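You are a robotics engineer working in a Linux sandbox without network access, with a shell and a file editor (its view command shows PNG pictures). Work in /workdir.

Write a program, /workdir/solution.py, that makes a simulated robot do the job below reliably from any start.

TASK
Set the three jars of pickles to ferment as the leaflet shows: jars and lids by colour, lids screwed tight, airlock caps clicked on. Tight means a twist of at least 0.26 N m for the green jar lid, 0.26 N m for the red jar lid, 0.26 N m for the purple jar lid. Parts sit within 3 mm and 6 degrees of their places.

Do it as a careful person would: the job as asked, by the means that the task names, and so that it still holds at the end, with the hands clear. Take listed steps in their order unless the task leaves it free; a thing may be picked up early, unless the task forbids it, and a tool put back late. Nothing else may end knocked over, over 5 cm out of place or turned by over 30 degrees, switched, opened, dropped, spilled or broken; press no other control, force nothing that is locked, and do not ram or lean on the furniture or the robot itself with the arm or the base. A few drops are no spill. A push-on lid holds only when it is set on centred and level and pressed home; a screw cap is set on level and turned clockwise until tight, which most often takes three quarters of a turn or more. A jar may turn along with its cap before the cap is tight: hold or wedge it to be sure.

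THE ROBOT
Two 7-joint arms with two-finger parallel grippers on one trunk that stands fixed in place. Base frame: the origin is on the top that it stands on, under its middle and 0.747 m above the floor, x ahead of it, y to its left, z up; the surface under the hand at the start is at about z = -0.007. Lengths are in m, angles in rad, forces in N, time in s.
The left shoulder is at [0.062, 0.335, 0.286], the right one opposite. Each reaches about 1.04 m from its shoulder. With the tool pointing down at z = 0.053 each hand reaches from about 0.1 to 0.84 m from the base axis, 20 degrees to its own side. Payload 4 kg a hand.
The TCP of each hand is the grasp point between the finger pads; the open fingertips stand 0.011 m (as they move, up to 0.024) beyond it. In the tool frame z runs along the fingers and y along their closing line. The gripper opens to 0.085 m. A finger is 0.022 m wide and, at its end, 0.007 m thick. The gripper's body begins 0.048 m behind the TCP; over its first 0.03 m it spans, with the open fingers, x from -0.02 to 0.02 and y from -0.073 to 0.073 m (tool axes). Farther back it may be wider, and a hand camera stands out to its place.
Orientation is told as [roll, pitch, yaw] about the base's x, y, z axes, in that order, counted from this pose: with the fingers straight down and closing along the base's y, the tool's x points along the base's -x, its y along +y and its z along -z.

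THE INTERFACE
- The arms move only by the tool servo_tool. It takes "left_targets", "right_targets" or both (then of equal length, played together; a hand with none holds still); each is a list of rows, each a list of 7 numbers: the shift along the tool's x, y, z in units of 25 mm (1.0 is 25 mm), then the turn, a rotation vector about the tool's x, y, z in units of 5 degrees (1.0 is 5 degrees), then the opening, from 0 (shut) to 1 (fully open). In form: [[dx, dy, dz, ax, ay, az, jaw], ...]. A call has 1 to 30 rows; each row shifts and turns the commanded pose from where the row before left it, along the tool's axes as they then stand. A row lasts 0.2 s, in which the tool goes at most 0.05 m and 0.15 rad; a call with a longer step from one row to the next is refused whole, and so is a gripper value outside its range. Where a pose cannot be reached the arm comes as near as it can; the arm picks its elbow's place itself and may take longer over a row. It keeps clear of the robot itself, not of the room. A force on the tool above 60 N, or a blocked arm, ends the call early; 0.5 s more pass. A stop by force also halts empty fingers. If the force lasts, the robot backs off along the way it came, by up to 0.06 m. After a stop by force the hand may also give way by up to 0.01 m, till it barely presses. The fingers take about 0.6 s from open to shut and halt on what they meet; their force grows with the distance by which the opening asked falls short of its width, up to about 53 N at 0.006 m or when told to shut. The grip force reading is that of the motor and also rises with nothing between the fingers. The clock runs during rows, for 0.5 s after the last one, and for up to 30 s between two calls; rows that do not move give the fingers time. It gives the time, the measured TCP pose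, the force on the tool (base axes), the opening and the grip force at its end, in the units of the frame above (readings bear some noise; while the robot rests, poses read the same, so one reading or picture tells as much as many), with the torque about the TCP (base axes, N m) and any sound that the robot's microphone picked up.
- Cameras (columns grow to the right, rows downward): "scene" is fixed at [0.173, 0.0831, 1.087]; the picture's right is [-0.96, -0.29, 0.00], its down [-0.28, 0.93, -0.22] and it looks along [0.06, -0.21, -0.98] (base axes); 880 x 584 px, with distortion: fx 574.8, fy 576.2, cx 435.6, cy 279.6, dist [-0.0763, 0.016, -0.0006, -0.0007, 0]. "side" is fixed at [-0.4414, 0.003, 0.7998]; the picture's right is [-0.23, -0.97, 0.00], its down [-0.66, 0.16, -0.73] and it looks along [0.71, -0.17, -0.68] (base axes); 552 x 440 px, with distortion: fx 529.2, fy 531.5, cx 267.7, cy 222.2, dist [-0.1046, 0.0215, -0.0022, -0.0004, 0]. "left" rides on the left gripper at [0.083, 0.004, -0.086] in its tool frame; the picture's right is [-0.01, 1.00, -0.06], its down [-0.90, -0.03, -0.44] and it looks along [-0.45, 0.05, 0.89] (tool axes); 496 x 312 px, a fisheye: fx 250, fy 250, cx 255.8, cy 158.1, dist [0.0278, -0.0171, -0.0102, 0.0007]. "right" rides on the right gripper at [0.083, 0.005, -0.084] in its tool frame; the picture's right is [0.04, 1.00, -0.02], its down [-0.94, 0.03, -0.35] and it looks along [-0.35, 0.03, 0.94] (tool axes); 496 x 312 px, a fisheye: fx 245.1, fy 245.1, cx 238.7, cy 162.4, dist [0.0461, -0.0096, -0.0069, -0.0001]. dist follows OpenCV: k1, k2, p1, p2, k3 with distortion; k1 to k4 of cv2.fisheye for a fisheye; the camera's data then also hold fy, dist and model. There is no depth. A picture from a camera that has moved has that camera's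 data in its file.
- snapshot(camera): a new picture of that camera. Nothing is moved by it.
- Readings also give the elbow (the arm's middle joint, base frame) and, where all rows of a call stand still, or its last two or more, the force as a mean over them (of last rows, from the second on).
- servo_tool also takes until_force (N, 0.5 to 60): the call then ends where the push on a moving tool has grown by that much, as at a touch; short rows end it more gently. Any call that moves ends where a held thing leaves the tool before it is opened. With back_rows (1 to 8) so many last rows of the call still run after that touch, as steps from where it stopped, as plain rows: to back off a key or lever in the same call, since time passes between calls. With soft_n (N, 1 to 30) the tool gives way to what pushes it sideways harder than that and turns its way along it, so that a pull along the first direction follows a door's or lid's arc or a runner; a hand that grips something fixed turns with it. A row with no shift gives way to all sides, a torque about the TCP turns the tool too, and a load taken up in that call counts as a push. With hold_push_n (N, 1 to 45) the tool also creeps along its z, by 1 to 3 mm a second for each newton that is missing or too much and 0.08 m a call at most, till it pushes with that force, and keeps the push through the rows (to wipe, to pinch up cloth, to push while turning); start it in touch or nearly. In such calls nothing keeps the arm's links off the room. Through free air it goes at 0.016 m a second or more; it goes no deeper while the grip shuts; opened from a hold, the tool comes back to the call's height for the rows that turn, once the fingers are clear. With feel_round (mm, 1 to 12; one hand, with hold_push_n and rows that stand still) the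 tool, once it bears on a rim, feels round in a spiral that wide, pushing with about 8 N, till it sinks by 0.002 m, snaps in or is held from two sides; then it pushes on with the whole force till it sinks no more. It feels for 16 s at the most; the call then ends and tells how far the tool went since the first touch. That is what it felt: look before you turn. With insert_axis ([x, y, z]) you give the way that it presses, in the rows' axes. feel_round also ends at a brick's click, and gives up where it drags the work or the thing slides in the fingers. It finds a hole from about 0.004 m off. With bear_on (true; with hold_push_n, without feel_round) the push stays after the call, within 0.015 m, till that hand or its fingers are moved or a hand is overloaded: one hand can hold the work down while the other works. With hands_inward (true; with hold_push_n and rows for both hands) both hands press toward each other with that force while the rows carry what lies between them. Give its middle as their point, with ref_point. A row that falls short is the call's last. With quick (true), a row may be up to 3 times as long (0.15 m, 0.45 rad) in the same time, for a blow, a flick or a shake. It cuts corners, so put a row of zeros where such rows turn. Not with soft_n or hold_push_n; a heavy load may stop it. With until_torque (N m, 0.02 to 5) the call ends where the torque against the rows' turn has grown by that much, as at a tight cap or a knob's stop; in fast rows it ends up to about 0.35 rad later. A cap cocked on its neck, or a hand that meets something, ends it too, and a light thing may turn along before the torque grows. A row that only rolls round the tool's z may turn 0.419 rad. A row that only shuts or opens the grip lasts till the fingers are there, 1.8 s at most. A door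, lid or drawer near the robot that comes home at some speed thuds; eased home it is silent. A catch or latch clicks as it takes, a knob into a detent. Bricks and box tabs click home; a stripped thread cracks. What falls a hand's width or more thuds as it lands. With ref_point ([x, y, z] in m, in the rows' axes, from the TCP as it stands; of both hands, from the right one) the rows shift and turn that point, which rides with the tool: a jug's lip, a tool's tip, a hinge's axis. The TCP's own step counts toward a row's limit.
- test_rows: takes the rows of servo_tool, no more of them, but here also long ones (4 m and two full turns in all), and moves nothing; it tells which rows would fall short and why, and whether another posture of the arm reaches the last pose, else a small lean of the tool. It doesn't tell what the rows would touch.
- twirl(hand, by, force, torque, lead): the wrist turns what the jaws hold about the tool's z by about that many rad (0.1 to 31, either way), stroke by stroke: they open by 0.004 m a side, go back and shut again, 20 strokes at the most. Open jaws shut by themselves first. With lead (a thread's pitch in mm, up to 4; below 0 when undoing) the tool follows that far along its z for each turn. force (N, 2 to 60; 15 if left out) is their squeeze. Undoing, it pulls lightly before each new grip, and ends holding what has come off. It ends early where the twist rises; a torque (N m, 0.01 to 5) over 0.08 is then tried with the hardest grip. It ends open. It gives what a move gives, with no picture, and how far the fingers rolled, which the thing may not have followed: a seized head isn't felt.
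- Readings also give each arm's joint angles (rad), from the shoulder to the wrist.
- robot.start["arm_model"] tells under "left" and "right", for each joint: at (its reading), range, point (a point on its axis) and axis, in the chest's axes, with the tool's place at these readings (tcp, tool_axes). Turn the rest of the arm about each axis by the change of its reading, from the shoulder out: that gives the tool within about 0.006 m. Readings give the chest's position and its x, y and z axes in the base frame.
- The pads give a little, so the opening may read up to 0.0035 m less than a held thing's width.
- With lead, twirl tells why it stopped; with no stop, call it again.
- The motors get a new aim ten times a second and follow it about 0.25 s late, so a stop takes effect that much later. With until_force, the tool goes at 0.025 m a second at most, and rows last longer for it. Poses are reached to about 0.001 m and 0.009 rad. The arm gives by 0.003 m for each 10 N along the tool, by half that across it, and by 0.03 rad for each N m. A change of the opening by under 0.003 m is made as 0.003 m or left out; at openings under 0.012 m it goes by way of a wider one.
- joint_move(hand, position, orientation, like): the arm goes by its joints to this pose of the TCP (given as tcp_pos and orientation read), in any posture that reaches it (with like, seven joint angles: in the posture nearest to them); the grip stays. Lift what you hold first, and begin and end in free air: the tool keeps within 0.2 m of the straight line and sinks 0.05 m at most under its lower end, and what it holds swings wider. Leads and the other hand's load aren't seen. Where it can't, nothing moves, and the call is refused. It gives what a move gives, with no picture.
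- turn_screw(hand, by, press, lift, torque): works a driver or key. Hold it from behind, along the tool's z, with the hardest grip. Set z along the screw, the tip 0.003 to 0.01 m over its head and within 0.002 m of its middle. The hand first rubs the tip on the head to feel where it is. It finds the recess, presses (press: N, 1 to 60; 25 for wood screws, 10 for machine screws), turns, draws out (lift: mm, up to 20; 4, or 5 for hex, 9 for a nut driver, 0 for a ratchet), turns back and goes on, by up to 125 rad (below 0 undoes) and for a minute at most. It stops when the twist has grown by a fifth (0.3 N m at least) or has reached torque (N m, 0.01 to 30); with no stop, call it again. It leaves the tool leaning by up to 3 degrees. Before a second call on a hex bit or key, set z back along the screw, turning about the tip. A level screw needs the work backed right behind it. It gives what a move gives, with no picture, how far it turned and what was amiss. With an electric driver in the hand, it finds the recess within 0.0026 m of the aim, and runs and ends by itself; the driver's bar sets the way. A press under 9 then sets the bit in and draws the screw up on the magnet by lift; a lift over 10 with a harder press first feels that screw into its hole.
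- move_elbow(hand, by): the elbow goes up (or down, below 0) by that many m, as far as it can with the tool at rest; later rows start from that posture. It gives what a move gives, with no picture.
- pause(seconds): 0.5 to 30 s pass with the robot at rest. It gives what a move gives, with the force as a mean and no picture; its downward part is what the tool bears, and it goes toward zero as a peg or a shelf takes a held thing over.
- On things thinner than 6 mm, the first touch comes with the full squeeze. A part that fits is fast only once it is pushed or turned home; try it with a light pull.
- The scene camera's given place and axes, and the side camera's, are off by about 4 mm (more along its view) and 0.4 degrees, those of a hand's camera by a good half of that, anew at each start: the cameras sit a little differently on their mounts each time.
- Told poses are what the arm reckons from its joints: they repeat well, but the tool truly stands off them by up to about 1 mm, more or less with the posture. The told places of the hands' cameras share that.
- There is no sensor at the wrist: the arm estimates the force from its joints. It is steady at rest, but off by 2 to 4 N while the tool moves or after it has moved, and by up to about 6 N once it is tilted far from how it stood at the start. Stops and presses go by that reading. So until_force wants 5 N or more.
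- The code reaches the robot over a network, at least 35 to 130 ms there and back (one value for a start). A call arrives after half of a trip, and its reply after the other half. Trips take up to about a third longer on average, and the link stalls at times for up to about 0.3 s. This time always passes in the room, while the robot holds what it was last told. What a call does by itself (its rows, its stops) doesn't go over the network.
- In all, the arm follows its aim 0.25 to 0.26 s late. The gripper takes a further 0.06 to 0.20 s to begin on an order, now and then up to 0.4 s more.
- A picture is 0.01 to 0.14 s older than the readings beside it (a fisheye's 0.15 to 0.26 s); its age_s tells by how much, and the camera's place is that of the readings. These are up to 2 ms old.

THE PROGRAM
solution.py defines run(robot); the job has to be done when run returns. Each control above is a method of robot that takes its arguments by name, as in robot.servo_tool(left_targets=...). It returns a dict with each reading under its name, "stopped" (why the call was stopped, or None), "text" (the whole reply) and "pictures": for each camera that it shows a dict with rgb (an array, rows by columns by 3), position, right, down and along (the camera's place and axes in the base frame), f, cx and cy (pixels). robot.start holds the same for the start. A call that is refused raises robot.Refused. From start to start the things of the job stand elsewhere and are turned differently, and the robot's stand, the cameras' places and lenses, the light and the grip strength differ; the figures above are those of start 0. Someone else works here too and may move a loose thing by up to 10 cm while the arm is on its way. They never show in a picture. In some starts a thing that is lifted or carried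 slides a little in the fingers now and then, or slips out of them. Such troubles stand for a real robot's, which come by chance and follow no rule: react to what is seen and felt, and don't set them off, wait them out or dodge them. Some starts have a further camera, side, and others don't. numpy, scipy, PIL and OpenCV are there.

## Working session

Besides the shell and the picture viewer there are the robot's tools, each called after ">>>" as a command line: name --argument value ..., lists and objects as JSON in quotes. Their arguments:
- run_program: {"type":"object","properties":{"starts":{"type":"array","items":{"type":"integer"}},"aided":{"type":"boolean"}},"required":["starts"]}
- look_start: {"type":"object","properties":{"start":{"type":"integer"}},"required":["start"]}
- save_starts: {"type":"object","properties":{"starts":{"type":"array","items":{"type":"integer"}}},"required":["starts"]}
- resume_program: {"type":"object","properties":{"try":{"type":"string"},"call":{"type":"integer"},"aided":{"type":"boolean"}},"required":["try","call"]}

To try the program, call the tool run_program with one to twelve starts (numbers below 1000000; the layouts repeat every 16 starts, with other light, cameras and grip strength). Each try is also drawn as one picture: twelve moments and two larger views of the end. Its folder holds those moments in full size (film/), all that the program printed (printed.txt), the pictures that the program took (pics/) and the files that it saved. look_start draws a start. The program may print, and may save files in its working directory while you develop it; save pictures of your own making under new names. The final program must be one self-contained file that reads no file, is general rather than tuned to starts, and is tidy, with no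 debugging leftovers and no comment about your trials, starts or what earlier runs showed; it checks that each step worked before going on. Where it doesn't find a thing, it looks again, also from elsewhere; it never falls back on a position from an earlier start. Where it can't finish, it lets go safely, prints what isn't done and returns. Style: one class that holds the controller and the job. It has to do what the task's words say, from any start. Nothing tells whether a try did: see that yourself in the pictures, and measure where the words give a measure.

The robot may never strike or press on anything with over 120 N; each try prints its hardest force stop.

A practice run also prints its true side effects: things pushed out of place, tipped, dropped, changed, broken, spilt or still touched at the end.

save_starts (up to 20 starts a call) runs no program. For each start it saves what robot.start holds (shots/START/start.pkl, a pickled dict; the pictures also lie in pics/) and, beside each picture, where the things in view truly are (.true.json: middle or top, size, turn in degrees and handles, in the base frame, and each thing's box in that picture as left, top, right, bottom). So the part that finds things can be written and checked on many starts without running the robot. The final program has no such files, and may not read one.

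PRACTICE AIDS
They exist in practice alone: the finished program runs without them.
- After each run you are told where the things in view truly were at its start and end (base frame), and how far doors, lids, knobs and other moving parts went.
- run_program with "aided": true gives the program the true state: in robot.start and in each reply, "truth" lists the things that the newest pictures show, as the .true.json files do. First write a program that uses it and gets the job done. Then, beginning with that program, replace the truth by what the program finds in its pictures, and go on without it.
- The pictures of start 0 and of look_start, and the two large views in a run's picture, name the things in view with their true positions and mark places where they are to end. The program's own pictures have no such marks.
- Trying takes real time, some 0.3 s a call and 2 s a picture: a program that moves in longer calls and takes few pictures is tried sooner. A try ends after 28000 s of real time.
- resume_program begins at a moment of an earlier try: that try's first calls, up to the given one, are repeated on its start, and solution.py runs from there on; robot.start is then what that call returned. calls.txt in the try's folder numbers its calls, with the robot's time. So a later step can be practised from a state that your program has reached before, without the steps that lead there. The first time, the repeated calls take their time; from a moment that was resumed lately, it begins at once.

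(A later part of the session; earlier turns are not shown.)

```bash
cd /workdir && sed -n 285,312p src/g_job.py; cat src/a_head.py src/b_view.py src/c_outline.py
```

```text
        return np.where(free[spot] > 0.055, costs + 20 * (0.1 - ease[spot]), np.inf), p, R

    def hover_height(self, thing):
        return max(self.crate.p[2] + HOVER, top_of(thing) + 0.025) + 0.015

    def grasp_options(self, thing, but=(), more=()):
        """The holds by which either hand can take a thing, with some things gone and more solids there."""
        options = []
        for hand, hold, spare in itertools.product(self.hands, HOLDS[thing.kind], (0.018, 0.009)):
            held = changed(thing, hold=hold, stance=thing.R)
            angles = grasp_angles(held)
            p, R = grasp_poses(held, angles)
            hover, opening = backed_off(p, R, self.hover_height(thing)), width_of(held) + spare
            costs = approach_costs(hand.arm, np.linspace(p, hover, 4), R, tool_balls(opening),
                                   [*self.obstacles(hand, [thing, *but]), *more], self.crate.p[2])
            costs += 0.3 * (angles[:, 1] != 0) + 3 * angles[:, 1] ** 2 + 0.5 * (spare < 0.01) + (hold.lean < 0)
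            costs += 0.3 * (hand is not self.hand) + (thing.kind == "jar") * np.abs(wrap(angles[:, 0], np.pi / 2))
            for past in self.tried:
                costs += (length(past.thing.p - thing.p) < 0.01) * (length((R - past.R).reshape(-1, 9)) < 0.8)
            options += [Record(cost=costs[i], thing=thing, hand=hand, opening=opening, angles=angles[i],
                               hover=hover[i], R=R[i], load=in_tool_axes(held, p[i], R[i]))
                        for i in np.argsort(costs)[:40] if np.isfinite(costs[i])]
        return options

    def plan_pick(self, things, stack=None):
        """The easiest hold of any of these things that leads to the stack, or else to a free spot."""
        choice = Record(cost=np.inf)
        for option in sorted((one for thing in things for one in self.grasp_options(thing)), key=lambda one: one.cost):
"""Sets three jars of pickles to ferment: jars, presses, lids, airlocks and caps, in that order."""
import itertools
from types import SimpleNamespace as Record

import cv2
import numpy as np
from scipy.sparse.csgraph import dijkstra
from scipy.spatial.transform import Rotation

X, Y, Z = np.eye(3)
MM = 1e-3
TOOL_DOWN = np.diag([-1.0, 1.0, -1.0])
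FULL_OPEN = 0.085
TWIST = 0.6  # N m asked for on a lid, well over the 0.26 that counts as tight
GIVE = 0.0005  # m by which the arm yields for each newton
COLOURS = ("green", "red", "purple")

# Shapes of the kit in mm; one common scale is measured on the crate at each start.
CRATE = Record(pitch=102.0, pocket=36.3, length=150.7, width=48.7, top=33.0, floor=8.5, label=30.35, label_edge=40.7)
STAND = Record(length=92.0, width=22.5, top=19.3, lift=6.0)
LEAFLET = Record(length=210.0, lean=151.0, top=265.0, depth=190.0)
JAR = Record(half=35.0, corner=8.0, shoulder=88.0, radius=26.0, bore=23.4, top=110.4, filling=79.5,
             label=20.7, label_low=42.0, label_high=65.0)
PRESS = Record(radius=21.1, disc=4.8, top=27.8, tab=10.0, thick=3.0, ring=15.83, hole=2.35)
LID = Record(radius=29.7, skirt=18.0, top=28.7, grommet=10.7, hole=5.3, rests=9.0, tight=14.3)
AIRLOCK = Record(radius=14.35, stem=14.3, stem_radius=4.6, top=56.3)
CAP = Record(radius=17.3, crown=16.3, top=11.2, seat=8.0)


# ---------------------------------------------------------------- geometry

def turn(vector):
    """Rotation matrices of rotation vectors."""
    vector = np.asarray(vector, float)
    return Rotation.from_rotvec(vector.reshape(-1, 3)).as_matrix().reshape(vector.shape + (3,))


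def about(axis, angle):
    return turn(np.multiply.outer(angle, axis))


def rotvec(matrix):
    return Rotation.from_matrix(matrix).as_rotvec()


def flipped(matrix):
    return np.swapaxes(matrix, -1, -2)


def length(vector):
    return np.linalg.norm(vector, axis=-1)


def unit(vector):
    return vector / (length(vector)[..., None] + 1e-12)


def heading(vector):
    return np.arctan2(vector[..., 1], vector[..., 0])


def wrap(angle, period=2 * np.pi):
    return (angle + period / 2) % period - period / 2


def ticks(reach, step):
    return np.arange(-round(reach / step), round(reach / step) + 1) * step


def grid(*axes):
    return np.stack(np.meshgrid(*axes, indexing="ij"), -1).reshape(-1, len(axes))


def level_shifts(along, across, step):
    return grid(ticks(along, step), ticks(across, step), [0.0])


def changed(record, **fields):
    return Record(**{**vars(record), **fields})



def among(thing, things):
    return any(thing is other for other in things)

# ---------------------------------------------------------------- pictures

TO_TONE = np.array([[0.33, 0.707, 0.408], [0.34, -0.707, 0.408], [0.33, 0.0, -0.816]], np.float32)


def make_view(picture):
    """A picture as log brightness and two log colour ratios, with its camera."""
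    u, _, v = np.linalg.svd(np.column_stack([picture["right"], picture["down"], picture["along"]]))
    rgb = cv2.GaussianBlur(np.asarray(picture["rgb"], np.float32), (0, 0), 0.7)
    view = Record(p=np.array(picture["position"], float), R=u @ v, tone=np.log(rgb + 14) @ TO_TONE,
                  f=np.array([picture["f"], picture.get("fy", picture["f"])]),
                  centre=np.array([picture["cx"], picture["cy"]]), fisheye=picture.get("model") == "fisheye",
                  dist=np.array(picture.get("dist", np.zeros(5)), float), free=np.ones(rgb.shape[:2], np.float32))
    if view.fisheye:
        view.free[length(np.indices(view.free.shape).T[..., ::-1] - view.centre).T > 1.08 * view.f[0]] = 0
    return view


def project(view, points):
    x, y, z = np.moveaxis((points - view.p) @ view.R, -1, 0)
    k = view.dist
    if view.fisheye:
        r = np.hypot(x, y) + 1e-12
        angle = np.arctan2(r, z)
        a2 = np.minimum(angle * angle, 1.7)
        gain = angle * (1 + a2 * (k[0] + a2 * (k[1] + a2 * (k[2] + a2 * k[3])))) / r
        flat = x * gain, y * gain
    else:
        z = np.maximum(z, 0.02)
        x, y = x / z, y / z
        r2 = np.minimum(x * x + y * y, 2.0)
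        gain = 1 + r2 * (k[0] + r2 * (k[1] + r2 * k[4]))
        flat = (x * gain + 2 * k[2] * x * y + k[3] * (r2 + 2 * x * x),
                y * gain + 2 * k[3] * x * y + k[2] * (r2 + 2 * y * y))
    return np.stack(flat, -1) * view.f + view.centre


def sample(image, pixels, border=cv2.BORDER_REPLICATE):
    """Interpolated values of an image at any array of pixel places."""
    flat = np.clip(pixels, -9, 4000).reshape(-1, 2).astype(np.float32)
    block = np.pad(flat, ((0, -len(flat) % 512), (0, 0))).reshape(-1, 512, 2)
    values = cv2.remap(image, block, None, cv2.INTER_LINEAR, borderMode=border)
    return values.reshape((-1,) + image.shape[2:])[:len(flat)].reshape(pixels.shape[:-1] + image.shape[2:])


def in_sight(view, pixels):
    return sample(view.free, pixels, cv2.BORDER_CONSTANT) > 0.99


def hide(view, points):
    """Marks what lies behind the hull of these points as unseen."""
    hull = cv2.convexHull(np.clip(project(view, points), -4000, 4000).round().astype(np.int32))
    cv2.fillConvexPoly(view.free, hull, 0.0)
    cv2.polylines(view.free, [hull], True, 0.0, 4)


def hide_balls(view, centres, radii):
    ring = circle(1.0, 0.0, 10)[:, :3]
    for centre, radius in zip(centres, radii):
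        sight = centre - view.p
        if sight @ view.R[:, 2] > 0.2 * length(sight) and length(sight) > 1.5 * radius:
            across = unit(np.cross(view.R[:, 1], sight))
            hide(view, centre + 1.05 * radius * ring @ [across, unit(np.cross(sight, across)), ANY])


def masked(view, solids):
    """A copy of the view in which these solids, and what lies behind them, count as unseen."""
    view = changed(view, free=view.free.copy())
    for body in solids:
        foot, top = (np.vstack(np.linspace(ring, np.roll(ring, 1, 0), 8)) for ring in np.split(skin(body), 2))
        rings = foot + np.linspace(0, 1, 2 + int(body.half[2] / 0.03))[:, None, None] * (top - foot)
        for points in map(np.vstack, zip(rings, rings[1:])):
            ahead = unit(points - view.p) @ view.R[:, 2] > 0.2
            if ahead.any():
                hide(view, points[ahead])
    return view


def level_plane(centre, reach, step, yaw=0.0):
    """A square grid of points on the level plane through centre."""
    return centre + level_shifts(reach, reach, step).reshape(len(ticks(reach, step)), -1, 3) @ about(Z, yaw).T


def table_tone(view):
    pixels = project(view, level_plane(np.array([0.35, -0.1, 0.0]), 0.36, 0.012))
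    seen = in_sight(view, pixels)
    return np.median(sample(view.tone, pixels)[seen] if seen.sum() > 100 else view.tone[view.free > 0], axis=0)



def steepness(view, points):
    """How well a view shows these points: 1 from right above, 0 when they are out of sight."""
    return in_sight(view, project(view, points)) * unit(points - view.p)[..., 2] ** 4


def mosaic(views, points, cue):
    """The mean of a cue over the views (nan where none sees), from the tones relative to the table's."""
    weights = np.array([steepness(view, points) for view in views])
    cues = np.array([cue(sample(view.tone, project(view, points)) - table_tone(view)) for view in views])
    return ((weights * cues).sum(0) / np.where(weights.sum(0) > 0.01, weights.sum(0), np.nan)).astype(np.float32)

# ---------------------------------------------------------------- outlines
# An outline has one row for each point: its place (mm), the edge's direction, and how the tone is
# to rise from the edge's right to its left as seen (zeros where any change will do).

ANY, BRIGHT, DARK = np.zeros(3), X, -X
WOOD, YELLOW = np.array([0, 0.65, 0.75]), np.array([0, 0.3, 0.95])
HUES = {"green": np.array([0, -0.84, 0.54]), "red": np.array([0, 0.88, 0.47]),
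        "purple": np.array([0, 0.55, -0.83])}
PICKLES = {"green": np.array([0, -0.05, 1.0]), "red": np.array([0, 0.56, 0.83]), "purple": np.array([0, 0.98, -0.17])}


def line(a, b, count=8, step=ANY, margin=0.1):
    a, b = np.array(a, float), np.array(b, float)
    points = a + np.linspace(margin, 1 - margin, count)[:, None] * (b - a)
    return np.hstack([points, np.tile(np.r_[unit(b - a), step], (count, 1))])


def frame(x, y, z, count=8, step=ANY, shift=0.0):
    corners = [(shift - x, -y, z), (shift + x, -y, z), (shift + x, y, z), (shift - x, y, z)]
    return np.vstack([line(corners[i - 1], corners[i], count, step) for i in range(4)])


def circle(radius, z, count=40, step=ANY):
    angle = np.arange(count) * 2 * np.pi / count
    c, s = np.cos(angle), np.sin(angle)
    return np.c_[radius * c, radius * s, np.full(count, z), -s, c, 0 * c, np.tile(step, (count, 1))]


def drum(radius, low, high, eye, step, count=40):
    """The silhouette of an upright cylinder."""
    top, foot = circle(radius, high, count, step), circle(radius, low, count, step)
    facing = top[:, :2] @ eye[:2] > radius ** 2
    top[facing, 6:] *= -1
    foot[~facing, 6:] *= -1
    rows = [top[facing != (eye[2] > high)], foot[facing != (eye[2] < low)]]
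    if facing.any():
        for sense, ends in ((1, (low, high)), (-1, (high, low))):
            rim = about(Z, heading(eye) + sense * np.arccos(radius / length(eye[:2]))) @ X * radius
            dots = int(count * (high - low) / (6 * radius) * length(unit(eye)[:2]))
            rows.append(line(rim + ends[0] * Z, rim + ends[1] * Z, dots, step))
    return np.vstack(rows)


def crate_outline(thing, eye):
    c = CRATE
    rim = frame(c.length, c.width, c.top, 16)
    rows = [rim[np.cross(rim[:, 3:6], eye - rim[:, :3])[:, 2] > -10]]
    for x in (-c.pitch, 0.0, c.pitch):
        rows.append(frame(c.pocket, c.pocket, c.top, 10, DARK, x))
        rows.append(line((x - c.label, -c.label_edge, c.top), (x + c.label, -c.label_edge, c.top)))
        rows += [line((x + end, -c.label_edge, c.top), (x + end, -c.width, c.top), 3, margin=0.3)
                 for end in (-c.label, c.label)]
    return np.vstack(rows)


def stand_outline(thing, eye):
    top, foot = (frame(STAND.length, STAND.width, z, 14, WOOD) for z in (STAND.top, 0.0))
    facing = np.cross(top[:, 3:6], eye - top[:, :3])[:, 2] < 0
    return np.vstack([top[~facing], foot[facing]])


def leaflet_outline(thing, eye):
    s = LEAFLET
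    corners = [(-s.length, 0, 0), (s.length, 0, 0), (s.length, s.lean, s.top), (-s.length, s.lean, s.top)]
    return np.vstack([line(corners[i - 1], corners[i], 14, BRIGHT, 0.04) for i in range(4)])


def jar_labels(eye):
    """The turns that lead to those faces of a jar whose labels show."""
    faces = about(Z, np.arange(4) * np.pi / 2)
    return [face for face in faces if unit(eye @ face - [JAR.half, 0, JAR.label_low])[0] > 0.15]


def jar_outline(thing, eye):
    j = JAR
    rows = [circle(j.radius, j.top, 40, BRIGHT), circle(j.bore, j.top, 40, DARK)]
    for face in jar_labels(eye) if thing.colour else ():
        corners = [face @ (j.half, y, z) for y, z in ((-j.label, j.label_low), (j.label, j.label_low),
                                                       (j.label, j.label_high), (-j.label, j.label_high))]
        step = 0.6 * DARK + 0.7 * HUES[thing.colour]
        rows += [line(corners[i - 1], corners[i], (4, 14)[i % 2], step) for i in range(4)]
    return np.vstack(rows)


def press_outline(thing, eye):
    p = PRESS
    rows = [circle(p.radius, p.disc, 40, BRIGHT)]
    for centre in circle(p.ring, 0.0, 10)[:, :3]:
        rows.append(circle(p.hole, p.disc, 6, DARK) + np.r_[centre, np.zeros(6)])
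    rows = np.vstack(rows)
    sight = rows[:, None, :3] + unit(eye - rows[:, None, :3]) * np.arange(0, 50, 2.0)[:, None]
    behind_tab = (np.abs(sight) < [p.tab + 1, p.thick + 1, p.top + 1]).all(-1).any(-1)
    return np.vstack([rows[~behind_tab], frame(p.tab, p.thick, p.top, 8, BRIGHT)])


def lid_outline(thing, eye):
    return np.vstack([drum(LID.radius, 0.0, LID.skirt, eye, HUES[thing.colour], 48),
                      drum(LID.grommet, LID.skirt, LID.top, eye, 0.6 * (DARK - HUES[thing.colour]), 32)])


def airlock_outline(thing, eye):
    a = AIRLOCK
    body, top = drum(a.radius, a.stem, a.top, eye, BRIGHT), circle(a.radius, a.top, 40, BRIGHT)
    if eye[2] > a.top + 0.7 * length(eye[:2]):
        return np.vstack([body, top])
    return np.vstack([body, drum(a.stem_radius, 0.0, a.stem, eye, BRIGHT, 16)])


def cap_outline(thing, eye):
    return drum(CAP.radius, 0.0, CAP.top, eye, YELLOW, 48)


OUTLINES = {"crate": crate_outline, "stand": stand_outline, "leaflet": leaflet_outline, "jar": jar_outline,
            "press": press_outline, "lid": lid_outline, "airlock": airlock_outline, "cap": cap_outline}


def outline(thing, view):
    """The edges of a thing that this camera can see, in the thing's own axes."""
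    return OUTLINES[thing.kind](thing, (view.p - thing.p) @ thing.R / (thing.scale * MM))


def placed(thing, points):
    return thing.p + (np.asarray(points, float) * thing.scale * MM) @ thing.R.T


def edge_frames(view, points, directions):
    """Pixel places of edge points, with the unit steps along the edge and to its left."""
    pixels = project(view, points)
    along = unit(project(view, points + 1e-4 * directions) - pixels)
    return pixels, along, along[..., ::-1] * [1, -1]


def edge_strength(rise, steps):
    return np.where(steps.any(-1), (rise * steps).sum(-1), length(rise * [0.7, 1, 1]))


def search(views, thing, shifts, angles=(0.0,), blur=0.0, axis=Z):
    """Of all these shifts (own axes) and turns about axis, the one under which a thing's outline meets most edges."""
    shift, angle = grid(np.arange(len(shifts)), np.arange(len(angles))).T
    places, axes = (thing.p + shifts @ thing.R.T)[shift], (about(axis, np.array(angles)) @ thing.R)[angle]
    scores = np.zeros(len(places))
    for view in views:
        rows = outline(thing, view)
        rows = rows[::1 + len(rows) // 120]
        for part in np.array_split(np.arange(len(places)), 1 + len(places) // 1000):
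            points = places[part, None] + rows[:, :3] * thing.scale * MM @ flipped(axes[part])
            pixels, _, left = edge_frames(view, points, rows[:, 3:6] @ flipped(axes[part]))
            left *= np.maximum(1.2, blur * view.f[0] / length(points - view.p))[..., None]
            rise = sample(view.tone, pixels + left) - sample(view.tone, pixels - left)
            met = np.tanh(edge_strength(rise, rows[:, 6:]) / 0.12)
            scores[part] += np.where(in_sight(view, pixels), met, 0.2).mean(1) / len(views)
    best = scores.argmax()
    return changed(thing, p=places[best], R=axes[best], score=scores[best])


def nearest_edges(view, thing, rows, width):
    """For each outline point the strongest edge within width pixels across it, and its weight."""
    pixels, along, left = edge_frames(view, placed(thing, rows[:, :3]), rows[:, 3:6] @ thing.R.T)
    offsets = np.arange(-width - 1, width + 1.1, 0.25)
    across = pixels[:, None] + offsets[:, None] * left[:, None]
    profile = sum(sample(view.tone, across + k * along[:, None]) for k in (-1, 0, 1)) / 3
    strength = edge_strength(profile[:, 8:] - profile[:, :-8], rows[:, None, 6:])
    offsets = offsets[4:-4]
    peaks = (strength[:, 1:-1] >= strength[:, 2:]) & (strength[:, 1:-1] > strength[:, :-2])
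    rated = np.where(peaks, strength[:, 1:-1], 0) * (1 - 0.4 * (offsets[1:-1] / width) ** 2)
    near = np.abs(offsets - offsets[1 + rated.argmax(1), None]) < 1.1
    height = np.take_along_axis(strength, 1 + rated.argmax(1)[:, None], 1)
    mass = near * np.maximum(strength - 0.8 * height, 0) + 1e-9
    offset = (mass * offsets).sum(1) / mass.sum(1)
    seen = in_sight(view, pixels - 2 * left) & in_sight(view, pixels + 2 * left)
    weight = np.clip((rated.max(1) - 0.012) / 0.04, 0, 1) * seen
    return Record(rows=rows, pixels=pixels + offset[:, None] * left, left=left, weight=weight, seen=seen)


def remounted(view, mount):
    """A hand camera's view with its place and axes put right by mount (tool axes)."""
    if not mount.any():
        return view
    return changed(view, p=view.p + view.tool_R @ mount[:3], R=turn(view.tool_R @ mount[3:]) @ view.R)


def fit(views, thing, slack, mount_slack=(0.0,) * 6, widths=(5, 3, 2, 2), axes=np.eye(3)):
    """Moves a thing's outline onto the edges in the views.

    slack bounds the thing's shift and turn in these axes and its scale, mount_slack the error of
    the camera's mount. The result tells in support how much of the outline met an edge, and in
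    seen how much of it was in sight.
    """
    slack = np.r_[slack, mount_slack]
    loose = np.flatnonzero(slack)
    state = np.zeros(13)

    def moved(at):
        return changed(thing, p=thing.p + axes @ at[:3], R=turn(axes @ at[3:6]) @ thing.R, scale=thing.scale + at[6])

    def pairs(at):
        return itertools.product([remounted(view, at[7:]) for view in views], [moved(at)])

    def misses(at):
        return np.concatenate([((project(v, placed(t, e.rows[:, :3])) - e.pixels) * e.left).sum(1)
                               for (v, t), e in zip(pairs(at), edges)])

    for width in widths:
        edges = [nearest_edges(v, t, outline(t, v), width) for v, t in pairs(state)]
        found = np.concatenate([e.weight for e in edges])
        miss = misses(state)
        slope = np.column_stack([(misses(state + 1e-5 * np.eye(13)[i]) - miss) / 1e-5 for i in loose])
        for spread in (width / 2, width / 3, width / 4):
            weighted = slope.T * (found / (1 + (miss / spread) ** 2))
            prior = slack[loose] ** -2.0
            step = -np.linalg.solve(weighted @ slope + np.diag(prior), weighted @ miss + prior * state[loose])
            state[loose] += step
            miss = miss + slope @ step
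    seen = np.concatenate([e.seen for e in edges])
    met = found * np.clip(2 - np.abs(miss) / 0.7, 0, 1)
    return changed(moved(state), mount=state[7:], support=met.sum() / max(seen.sum(), 1), seen=seen.mean())
```

```bash
cd /workdir && cat src/d_find.py src/f_plan.py; cat dev.py; cat tf.sh
```

```text
# ---------------------------------------------------------------- finding things

def wooden_blocks(views, shape, scale, centre, reach):
    """Places round centre where a long wooden block of this shape may stand, best first."""
    step, found = 0.004, []
    plane = level_plane(centre + 0.7 * shape.top * MM * Z, reach, step)
    warmth = np.nan_to_num(mosaic(views, plane, lambda tones: np.clip(tones @ WOOD / 0.22, 0, 1)), nan=0.45)
    long, wide = (round(half * scale * MM / step) for half in (shape.length, shape.width))
    for yaw in np.radians(np.arange(0, 180, 5)):
        shifts = level_plane(0.0, reach, step, yaw)
        warm = sample(warmth, shifts[..., 1::-1] / step + len(warmth) // 2)
        inside = cv2.blur(warm, (2 * wide - 1, 2 * long - 1))
        side, end = cv2.blur(warm, (3, 2 * long - 1)), cv2.blur(warm, (2 * wide - 1, 3))
        score = (inside - 0.7 * np.maximum(np.roll(side, wide + 3, 1), np.roll(side, -wide - 3, 1))
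                 - 0.15 * (np.roll(end, long + 3, 0) + np.roll(end, -long - 3, 0)))
        at = np.unravel_index(score.argmax(), score.shape)
        found.append(Record(p=centre + shifts[at], R=about(Z, yaw), scale=scale, score=score[at]))
    return sorted(found, key=lambda block: -block.score)


def label_colours(view, crate):
    """The colours of the crate's three labels along its length, and how plainly they show."""
    c = CRATE

    def tones(centres, half):
        points = grid(centres, np.linspace(-half, half, 7), [c.top])
        points = np.c_[points[:, 0] + points[:, 1], np.full(len(points), -(c.label_edge + c.width) / 2), points[:, 2]]
        return np.median(sample(view.tone, project(view, placed(crate, points))).reshape(-1, 7, 3), axis=1)

    labels = tones([-c.pitch, 0, c.pitch], 0.7 * c.label)
    labels -= labels.mean(0)
    return max((min(tone @ HUES[colour] for tone, colour in zip(labels, order)), order)
               for order in itertools.permutations(COLOURS))


def best(things):
    return max(things, key=lambda thing: thing.score)


def find_crate(view):
    crate = changed(wooden_blocks([view], CRATE, 0.96, np.array([0.5, -0.15, -0.005]), 0.56)[0], kind="crate")
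    crate = search([view], crate, level_shifts(0.06, 0.012, 0.003), np.radians(ticks(6, 1.5)), 0.003)
    crate = best(search([view], changed(crate, scale=scale), level_shifts(0.008, 0.004, 0.002), np.radians(ticks(2, 1)))
                 for scale in np.arange(0.84, 1.1, 0.03))
    crate = max((changed(crate, R=about(Z, flip) @ crate.R) for flip in (0.0, np.pi)),
                key=lambda one: label_colours(view, one))
    crate = fit([view], crate, [0.003, 0.003, 0, 0, 0, 0.02, 0.02], widths=(2, 1.5, 1.5))
    plain, colours = label_colours(view, crate)
    return changed(crate, colours=colours, score=crate.support ** 2 * crate.seen * min(plain / 0.15, 1))


def find_leaflet(views, crate):
    """The leaflet's board, looked for behind the crate."""
    board = Record(kind="leaflet", p=crate.p + 0.18 * crate.R[:, 1], R=crate.R, scale=1.0)
    shifts = grid(ticks(0.33, 0.03), ticks(0.12, 0.015), [0.0])
    rough = [search(views, changed(board, R=about(Z, yaw) @ board.R), shifts, blur=0.018)
             for yaw in np.radians(ticks(33, 3))]
    board = best(search(views, changed(board, scale=scale), level_shifts(0.032, 0.016, 0.008),
                        np.radians(ticks(3, 1.5)), 0.009)
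                 for board in sorted(rough, key=lambda one: -one.score)[:6] for scale in np.arange(0.88, 1.13, 0.04))
    return fit(views, board, [0.005, 0.005, 0, 0, 0, 0.02, 0.02], widths=(5, 4, 3))


def measure_crate(views, crate, height_known=False):
    """The crate's pose and scale, and the camera's mount, from one hand's views all round it."""
    apparent = [search([view], crate, level_shifts(0.024, 0.024, 0.002), np.radians(ticks(2, 1)), 0.002) for view in views]
    weights = np.repeat([max(one.score, 0.01) ** 3 for one in apparent], 2)[:, None]
    effect = np.vstack([np.c_[np.eye(2), -view.tool_R[:2, :2]] for view in views]) * weights
    shifts = np.concatenate([(one.p - crate.p)[:2] for one in apparent]) * weights[:, 0]
    guess = np.linalg.solve(effect.T @ effect + np.diag([0, 0, 0.01, 0.01]), effect.T @ shifts)
    mount = np.r_[guess[2:], np.zeros(4)]
    crate = changed(crate, p=crate.p + np.r_[guess[:2], 0], R=best(apparent).R)
    crate = fit([remounted(view, mount) for view in views], crate, [0.01, 0.01, 0 if height_known else 0.01, 0, 0, 0.02, 0.03],
                [0.003, 0.003, 0.004 if height_known else 0.001, 0.005, 0.005, 0.005], widths=(5, 4, 3, 2, 2))
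    return changed(crate, mount=crate.mount + mount)


def measure(views, thing, reach, swing=0.0):
    """A thing's pose, looked for within reach (m) and swing (degrees) of how it is taken to stand."""
    turns = thing.kind in ("jar", "press", "crate", "stand") or not upright(thing)
    found = search(views, thing, level_shifts(reach, reach, MM) @ thing.R, np.radians(ticks(swing * turns, 3)))
    found = fit(views, found, [0.003, 0.003, 0.0003, 0, 0, 0.05 * turns, 0.02], widths=(3, 2, 2))
    return changed(found, scale=thing.scale)


def measure_held(view, thing, settled):
    """A held thing's pose. Once its outline is settled, it can only slide and swing between the pads."""
    axes = view.tool_R
    if not settled:
        return fit([view], thing, [0.001, 0.001, 0.0003, 0.005, 0.005, 0.02, 0.02], axes=axes)
    slack = [0.002, 0.0003, 0.002, 0.005, 0.03, 0.005, 0]
    near = fit([view], thing, slack, widths=(3, 2, 2), axes=axes)
    if near.support > 0.85 * thing.support:
        return near
    shifts = grid(ticks(0.015, 0.0015), [0.0], ticks(0.015, 0.0015)) @ axes.T @ thing.R
    far = search([view], thing, shifts, np.radians(ticks(18, 3)), 0.001, axes[:, 1])
    far = fit([view], far, slack, widths=(3, 2, 2), axes=axes)
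    return far if far.support > near.support + 0.1 else near


def table_plane(crate, height, step):
    shifts = level_shifts(0.58, 0.36, step) + height * crate.scale * MM * Z
    return crate.p + shifts.reshape(len(ticks(0.58, step)), -1, 3) @ crate.R.T


def peaks(plane, score):
    """The level places of a score's local maxima, highest first."""
    highest = (score == cv2.dilate(score, np.ones((13, 13)))) & (score > 0.3)
    return plane[highest][np.argsort(-score[highest])] * (X + Y)


def round_spots(views, crate, radius, height, step):
    """Places where the views show a round edge of this radius and height (mm) with the tone rising by step."""
    plane = table_plane(crate, height, radius * crate.scale * MM / 8)
    slope = np.nan_to_num(np.stack(np.gradient(mosaic(views, plane, lambda tones: tones @ step)), -1))
    slope /= length(slope)[..., None] + 0.02
    around = level_plane(0.0, 11, 1.0)
    ring = np.exp(-(length(around) - 8) ** 2)
    return peaks(plane, sum(cv2.filter2D(slope[..., i], -1, -unit(around)[..., i] * ring / ring.sum()) for i in (0, 1)))


def colourful_spots(views, crate):
    plane = table_plane(crate, JAR.filling, 0.004)
    colour = np.nan_to_num(mosaic(views, plane, lambda tones: np.clip(length(tones[..., 1:]) / 0.08 - 0.4, 0, 1)))
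    return peaks(plane, cv2.blur(colour, (13, 13)) - 0.7 * cv2.blur(colour, (35, 35)))


def best_views(views, thing):
    points = np.vstack([skin(body) for body in solids_of(thing)])
    rated = sorted(((steepness(view, points).mean(), i) for i, view in enumerate(views)), reverse=True)
    return [views[i] for rating, i in rated[:5] if rating >= 0.2 * rated[0][0]]


def colour_of(views, points, hues):
    return max(hues, key=lambda colour: np.nansum(mosaic(views, points, lambda tones: tones @ hues[colour])))


def examined(views, guess):
    """A rough guess at a thing, moved onto what the views show there and scored."""
    views = best_views(views, guess)
    if guess.kind == "lid":
        guess.colour = colour_of(views, placed(guess, circle(20, LID.skirt)[:, :3]), HUES)
    if guess.kind == "jar":
        guess = search(views, guess, level_shifts(0.03, 0.03, 0.0015))
        guess.colour = colour_of(views, placed(guess, level_shifts(21, 21, 3) + JAR.label_high * Z), PICKLES)
    if guess.kind in ("jar", "press"):
        guess = search(views, guess, level_shifts(0.003, 0.003, 0.0015), np.radians(np.arange(0, 180, 6)))
    if not upright(guess):
        middle = solids_of(guess)[0].p
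        guess = best(search(views, changed(guess, p=middle + spin @ (guess.p - middle), R=spin @ guess.R),
                            level_shifts(0.015, 0.009, 0.003)[:, ::-1], blur=0.002)
                     for spin in about(Z, np.radians(ALL_ROUND)))
    thing = search(views, measure(views, guess, 0.004, 9), np.zeros((1, 3)))
    return changed(thing, score=thing.score * thing.support * min(3 * thing.seen, 1), edge=thing.score)


def guesses(views, crate, kind, known):
    """Rough poses in which things of this kind may stand or lie, in groups with the likeliest first."""
    size = crate.scale * MM
    thing = Record(kind=kind, colour=None, p=crate.p * Z, R=crate.R, scale=crate.scale)
    if kind == "stand":
        blocks = wooden_blocks(views, STAND, crate.scale, crate.p, 0.5)
        return [[changed(thing, p=block.p, R=block.R) for block in blocks[:4]]]
    if kind == "jar":
        return [[changed(thing, p=thing.p + spot) for spot in colourful_spots(views, crate)]]
    edges = {"lid": [(LID.radius, LID.skirt - 4, hue) for hue in HUES.values()], "cap": [(CAP.radius, CAP.top - 3, YELLOW)],
             "press": [(PRESS.radius, PRESS.disc, BRIGHT)], "airlock": [(AIRLOCK.radius, AIRLOCK.top + 3, BRIGHT)]}
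    groups = [[changed(thing, p=thing.p + spot) for spot in round_spots(views, crate, *edge)] for edge in edges[kind]]
    if kind == "airlock":
        stand = all_solids(other for other in known if other.kind == "stand")
        for one in groups[0]:
            one.p = one.p + STAND.lift * size * Z * (distance(one.p + 0.005 * Z, stand) < 0)
        offset = size * np.array([-(AIRLOCK.stem + AIRLOCK.top) / 2, 0, AIRLOCK.radius])
        groups.append([changed(thing, p=thing.p + spot + offset, R=about(Y, np.pi / 2))
                       for spot in round_spots(views, crate, 1.2 * AIRLOCK.radius, AIRLOCK.radius, BRIGHT)])
    return groups


def find_loose(views, crate, fixed):
    """All things of the kit that stand or lie on the table beside the crate and these fixed ones."""
    known = [crate, *fixed]

    def vacant(thing):
        return distance(thing.p + 0.012 * Z, all_solids(other for other in known if other.kind != "stand")) > 0.004

    def missing(thing):
        alike = sum(other.kind == thing.kind and other.colour == thing.colour for other in known)
        return alike < (1 if thing.colour or thing.kind == "stand" else 3)

    views = [masked(view, all_solids(fixed)) for view in views]
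    for kind in ("jar", "lid", "cap", "press", "stand", "airlock"):
        clear = [masked(view, solids_of(crate)[:kind == "stand"]) for view in views]
        seen = [examined(clear, guess) for group in guesses(clear, crate, kind, known)
                for guess in itertools.islice(filter(vacant, group), {"lid": 2, "jar": 12}.get(kind, 6))]
        for thing in sorted(seen, key=lambda one: -one.score):
            DEBUG.append((thing, vacant(thing)))
            if thing.score > 0.22 and vacant(thing) and missing(thing):
                known.append(thing)
                views = [masked(view, solids_of(thing) if kind != "stand" else []) for view in views]
    return known[1 + len(fixed):]


# ---------------------------------------------------------------- planning

# The ways to hold each part: its width between the pads, the lowest reach of the fingers and the middle
# of the hold (mm); the hand's yaws from the part's own, and its greatest lean as the part goes in (degrees).
ALL_ROUND = range(0, 360, 15)
HOLDS = {"jar": [Record(width=52.0, low=93.0, middle=102.0, yaws=ALL_ROUND, lean=21)],
         "press": [Record(width=6.0, low=11.0, middle=21.0, yaws=(0, 180), lean=6),
                   Record(width=20.0, low=11.0, middle=21.0, yaws=(90, 270), lean=-1)],
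         "lid": [Record(width=60.8, low=3.5, middle=13.0, yaws=ALL_ROUND, lean=16)],
         "airlock": [Record(width=28.6, low=25.0, middle=38.0, yaws=ALL_ROUND, lean=56)],
         "cap": [Record(width=34.6, low=2.0, middle=8.5, yaws=ALL_ROUND, lean=16)]}
HOVER = 0.08
DETOUR = 7  # the cost of setting a part down and taking it anew


def upright(thing):
    return thing.R[2, 2] > 0.9


def width_of(thing):
    return thing.hold.width * thing.scale * MM


def top_of(thing):
    return max(skin(body)[:, 2].max() for body in solids_of(thing))


def tool_axes(yaw, lean):
    return about(Z, yaw) @ about(Y, lean) @ TOOL_DOWN


def lean_of(R):
    return np.degrees(np.arccos(np.clip(-R[..., 2, 2], -1, 1)))


def grasp_angles(thing):
    """The yaws (from the thing's own) and leans under which the pads meet a thing squarely."""
    return np.radians(grid(thing.hold.yaws if upright(thing) else (0, 180), ticks(55, 5)))


def grasp_poses(thing, angles):
    """Tool poses that have the thing well between the pads and the fingers' lower corner clear."""
    hold, size, pad = thing.hold, thing.scale * MM, 0.011
    yaw, lean = angles[..., 0], angles[..., 1]
    depth = (hold.middle - hold.low) * size if upright(thing) else hold.width / 2 * size - 2.5 * MM
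    R = tool_axes(yaw + heading(thing.R[:, 0 if upright(thing) else 2]), lean)
    slope = np.abs(np.sin(lean)) + 1e-9
    edge = np.minimum(pad, depth / (2 * slope))
    anchor = np.stack([np.sign(R[..., 2, 0]) * (edge - pad), 0 * edge,
                       fingertip(width_of(thing)) - (depth - edge * slope) / np.cos(lean)], -1)
    return placed(thing, hold.middle * Z) - (R @ anchor[..., None])[..., 0], R


def backed_off(p, R, height):
    """The tool's place drawn back along the fingers up to this height."""
    return p + R[..., 2] * ((height - p[..., 2]) / R[..., 2, 2])[..., None]


def aside(p, R, by=0.07):
    """The tool's place shifted level so that its camera comes over where the fingers were."""
    return p - by * unit(R[..., 0] * (X + Y))


def in_tool_axes(thing, p, R):
    return changed(thing, p=(thing.p - p) @ R, R=R.T @ thing.R)


def in_base_axes(thing, p, R):
    return changed(thing, p=p + R @ thing.p, R=R @ thing.R)


def tool_pose(load, p, R):
    """Where the tool has to be for its load to have this pose."""
    return p - R @ load.R.T @ load.p, R @ load.R.T


def tool_balls(opening, load=None):
    balls = [hand_balls(opening)]
    for body in solids_of(load) if load else ():
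        balls += [np.pad(skin(body), ((0, 0), (0, 1))), [np.r_[body.p, body.half.min()]]]
    return np.vstack(balls)


def approach_costs(arm, stops, R, balls, solids, table):
    """How cramped it is for the tool to pass these rows of places with these axes; inf where it can't."""
    joints, rooms = zip(*(postures(arm, p, R) for p in stops))
    room = np.min(rooms, 0)
    costs = np.where((room > 0.07) & (np.ptp(joints, axis=0).max(1) < 1.2), np.maximum(1 - room / 0.3, 0) ** 2, np.inf)
    lowest = np.min([p[:, 2] for p in stops], 0) + (R[:, 2] @ balls[:, :3].T - balls[:, 3]).min(1)
    costs[lowest < table] = np.inf
    open_ = np.isfinite(costs)
    if open_.any():
        gap = np.min([clearance(arm, q[open_], balls, solids) for q in joints], 0)
        costs[open_] += np.where(gap > MM, 3 * np.maximum(1 - gap / 0.015, 0) ** 2 - 5 * np.minimum(gap - 0.06, 0), np.inf)
    return costs


def route(arm, start, goal, balls, solids, gap, floor):
    """Postures through which the arm gets from start to goal, a gap off the solids and over the floor, or []."""
    ends = forward(arm, np.array([start, goal]))
    swing, radius, height, spin = grid(ticks(1.6, 0.4), [0.2, 0.35, 0.5], [0.22, 0.33, 0.44], ticks(2.4, 1.2)).T
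    places = np.c_[arm.shoulder[0] + radius * np.cos(swing), arm.shoulder[1] + radius * np.sin(swing), height]
    exits = [ends.p + rise * way for rise in (0.04, 0.09, 0.15) for way in (Z, -ends.R[:, :, 2], Z + X / 2)]
    vias, room = postures(arm, np.vstack([places, *exits]),
                          np.vstack([tool_axes(swing + spin + np.pi, 0 * spin), *(ends.R for _ in exits)]))

    def margins(joints):
        centres, radii = arm_balls(arm, joints, balls)
        return np.c_[(distance(centres, solids) - radii).min(1), (centres[..., 2] - radii).min(1)]

    nodes = np.vstack([start, goal, vias[room > 0.07]])
    wanted = np.minimum(margins(nodes) - [2 * MM, 5 * MM], [gap, floor])
    usable = (wanted >= wanted[:2].min(0)).all(1)
    nodes, wanted = nodes[usable], wanted[usable]
    steps = length((nodes[:, None] - nodes) * [1, 1.5, 1, 1, 0.5, 0.5, 0.3])
    costs, checked = steps + 0.3, set()
    for _ in range(1500):
        before = dijkstra(costs, indices=0, return_predecessors=True)[1]
        path = [1]
        while path[0] > 0:
            path.insert(0, before[path[0]])
        if path[0] < 0:
            break
        for a, b in set(zip(path, path[1:])) - checked:
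            share = np.linspace(0, 1, 4 + int(steps[a, b] / 0.03))[:, None]
            gain = np.maximum(steps[a, b] * share - 0.1, 0) * [0.04, 0.2]
            needed = np.minimum(np.minimum(wanted[a] + gain, wanted[b] + gain[::-1]), [gap, floor])
            if (margins(nodes[a] + share * (nodes[b] - nodes[a])) < needed).any():
                costs[a, b] = 0
            checked.add((a, b))
        if all(costs[a, b] for a, b in zip(path, path[1:])):
            return list(nodes[path])
    return []


# ---- development wrapper
import pickle, sys, traceback, time
np.set_printoptions(precision=1, suppress=True, linewidth=200)
KIND={'cucumber pickle jar':('jar','green'),'pepper pickle jar':('jar','red'),'cabbage pickle jar':('jar','purple'),'pickle press':('press',None),'airlock':('airlock',None),'airlock cap':('cap',None),'green jar lid':('lid','green'),'red jar lid':('lid','red'),'purple jar lid':('lid','purple'),'airlock stand':('stand',None)}
SH=dict(jar=JAR,press=PRESS,airlock=AIRLOCK,cap=CAP,lid=LID,stand=STAND,crate=CRATE)
DEBUG=[];TR=[];VIEWS=[];EV=[]
_print=print
def print(*a): TR.append('!! '+' '.join(map(str,a)));_print(*a)
def tr(*a): TR.append(' '.join(map(str,a)))
class Spy:
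    def __init__(s,r): s.r=r;s.start=r.start;s.Refused=r.Refused;s.n=0
    def __getattr__(s,name):
        def f(**k):
            try: x=getattr(s.r,name)(**k)
            except s.Refused as e: tr('REFUSED',name,e,{a:np.round(b,3).tolist() for a,b in k.items() if a in('position','like')});raise
            s.n+=1
            if name=='snapshot': s.snap=x;return x
            if name=='test_rows': tr(s.n,name,x['text'][:300]);return x
            h=k.get('hand') or ('left' if 'left_targets' in k else 'right' if 'right_targets' in k else s.job.hand.name)
            ex=[l.split('; the commanded')[0][:220] for l in x['text'].split('\n') if not l.startswith(('t:','left_','right_','chest','stopped:')) and 'allow a turn' not in l]
            if name!='pause' or ex: tr(f"  {s.n} t{x['t']} {name[:5]} {h[0]}",np.array(x[h+'_tcp_pos'])*1e3,'F',np.array(x[h+'_wrist_force']),'w%.1f'%(x[h+'_grip_width']*1e3),*[f'{a}={b}' for a,b in k.items() if np.isscalar(b) and a!='hand'],*(['dq%.2f'%np.abs(np.subtract(k['like'],x[h+'_joint angles'])).max()] if 'like' in k else []),*ex)
            return x
        return f
def desc(t,truth=None):
    c=placed(t,SH[t.kind].top/2*Z);s=f"{t.kind} {c*1e3} tilt{np.degrees(t.R[:2,2])} yaw{np.degrees(heading(t.R[:,0])):.1f} sc{getattr(t,'apparent',t.scale):.3f} su{getattr(t,'support',0):.2f} se{getattr(t,'seen',0):.2f}"
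    T=[x for x in truth or [] if KIND.get(x['name'],[0])[0]==t.kind]
    if T: x=min(T,key=lambda x:length(x['centre']-c));s+=f" | err{(c-x['centre'])*1e3} tilt{x['tilt']} yaw{x['yaw']}"
    return s
def logged(name):
    g=globals()[name]
    def f(views,thing,*a,**k):
        r=g(views,thing,*a,**k);vs=views if isinstance(views,list) else [views]
        EV.append((name,sys._getframe(2+(name=='measure_held')).f_code.co_name,[(v.id,np.packbits(v.free>0)) for v in vs],thing,a,r))
        tr('   ',name,len(EV)-1,[v.id for v in vs],desc(r,VIEWS[vs[-1].id]['truth']),'moved',(r.p-thing.p)*1e3,*(['mount',r.mount*1e3] if name=='measure_crate' else []));return r
    globals()[name]=f
for n in('measure','measure_held','measure_crate'): logged(n)
class Dev(PickleBatch):
    def look(s,camera=None):
        v=super().look(camera);c=camera or s.hand.name;x=s.robot.snap;v.id=len(VIEWS)
        VIEWS.append(dict(view={k:a for k,a in vars(v).items() if k not in('tone','free')},free=np.packbits(v.free>0),png=cv2.imencode('.png',x['pictures'][c]['rgb'])[1],truth=x.get('truth'),cam=c,tag=sys._getframe(1).f_code.co_name+'<'+sys._getframe(2).f_code.co_name,pose=s.pose(),mount=s.hand.mount,call=s.robot.n))
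        return v
    def detect(s,views,*a):
        EV.append(('detect',[(v.id,v.p,v.R) for v in views],s.crate,s.leaflet,pickle.loads(pickle.dumps(s.stacks))))
        if not TRUTH: out=super().detect(views,*a)
        else:
          out=[]
          for v in views[::-1]:
            for t in VIEWS[v.id]['truth'] or []:
                if t['name'] not in KIND: continue
                k,c=KIND[t['name']];R=about(Z,np.radians(t['yaw']));H=SH[k].top*s.crate.scale*MM
                if t['centre'][2]>.075 or distance(np.array(t['centre'])*[1,1,0],solids_of(s.crate)[:1])<0: continue
                if any(o.kind==k and length(placed(o,SH[k].top/2*Z)-t['centre'])<.02 for o in out): continue
                o=Record(kind=k,colour=c,p=t['centre']-H/2*Z,R=R,scale=s.crate.scale)
                if t['tilt']>45: o=best(search(views,changed(o,R=Q,p=t['centre']-H/2*Q[:,2]),np.zeros((1,3))) for Q in about(Z,np.radians(np.arange(0,360,5)))@about(Y,np.pi/2))
                else: o.p[2]=s.crate.p[2]+STAND.lift*s.crate.scale*MM*(o.p[2]-s.crate.p[2]>.003)
                out.append(o)
        for o in out: tr('    found',o.colour,desc(o,[t for v in views for t in VIEWS[v.id]['truth'] or []]))
        return out
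    def pick(s,p):
        tr('PICK',p.thing.kind,p.thing.colour,p.thing.p*1e3,p.hand.name,np.degrees(p.angles),'cost%.1f'%p.cost,'direct' if p.direct else 'DETOUR');return super().pick(p)
    def lower(s,*a,**k):
        r=super().lower(*a,**k);tr('    short %.1f'%(r*1e3),sys._getframe(1).f_code.co_name,*a[1:]);return r
    def check_load(s):
        b=s.hand.load;v=super().check_load();a=s.hand.load
        tr('    LOAD' if a is b else '    SLID %s %s'%((a.p-b.p)*1e3,np.degrees(rotvec(a.R@b.R.T))),desc(s.carried(),VIEWS[v.id]['truth']));return v
    def inspect(s,seat):
        r=super().inspect(seat);tr('    INSPECT',seat.kind,r and (r.p-seat.p)*1e3);return r
def run(robot):
    spy=Spy(robot);job=spy.job=Dev(spy);t=time.process_time()
    try: job.work()
    except Exception: print(traceback.format_exc()[-900:])
    finally:
        open('trace.txt','w').write('\n'.join(TR)+'\n');pickle.dump((VIEWS,EV),open('log.pkl','wb'))
        _print('parts',[len(k.parts) for k in job.stacks],'calls',spy.n,'pics',len(VIEWS),'cpu %.0f'%(time.process_time()-t))

_route=route
def route(*a):
    r=_route(*a)
    if not r: tr('!! no route',a[-2:])
    return r
sed -e 's/stopped in row \([0-9]*\) ([a-z]* hand): the force on the tool changed by as much as was asked/STOP/' -e 's/until_force/uf/' -e 's/  */ /g' -e 's/\[ /[/g' | cut -c1-${1:-200}
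```

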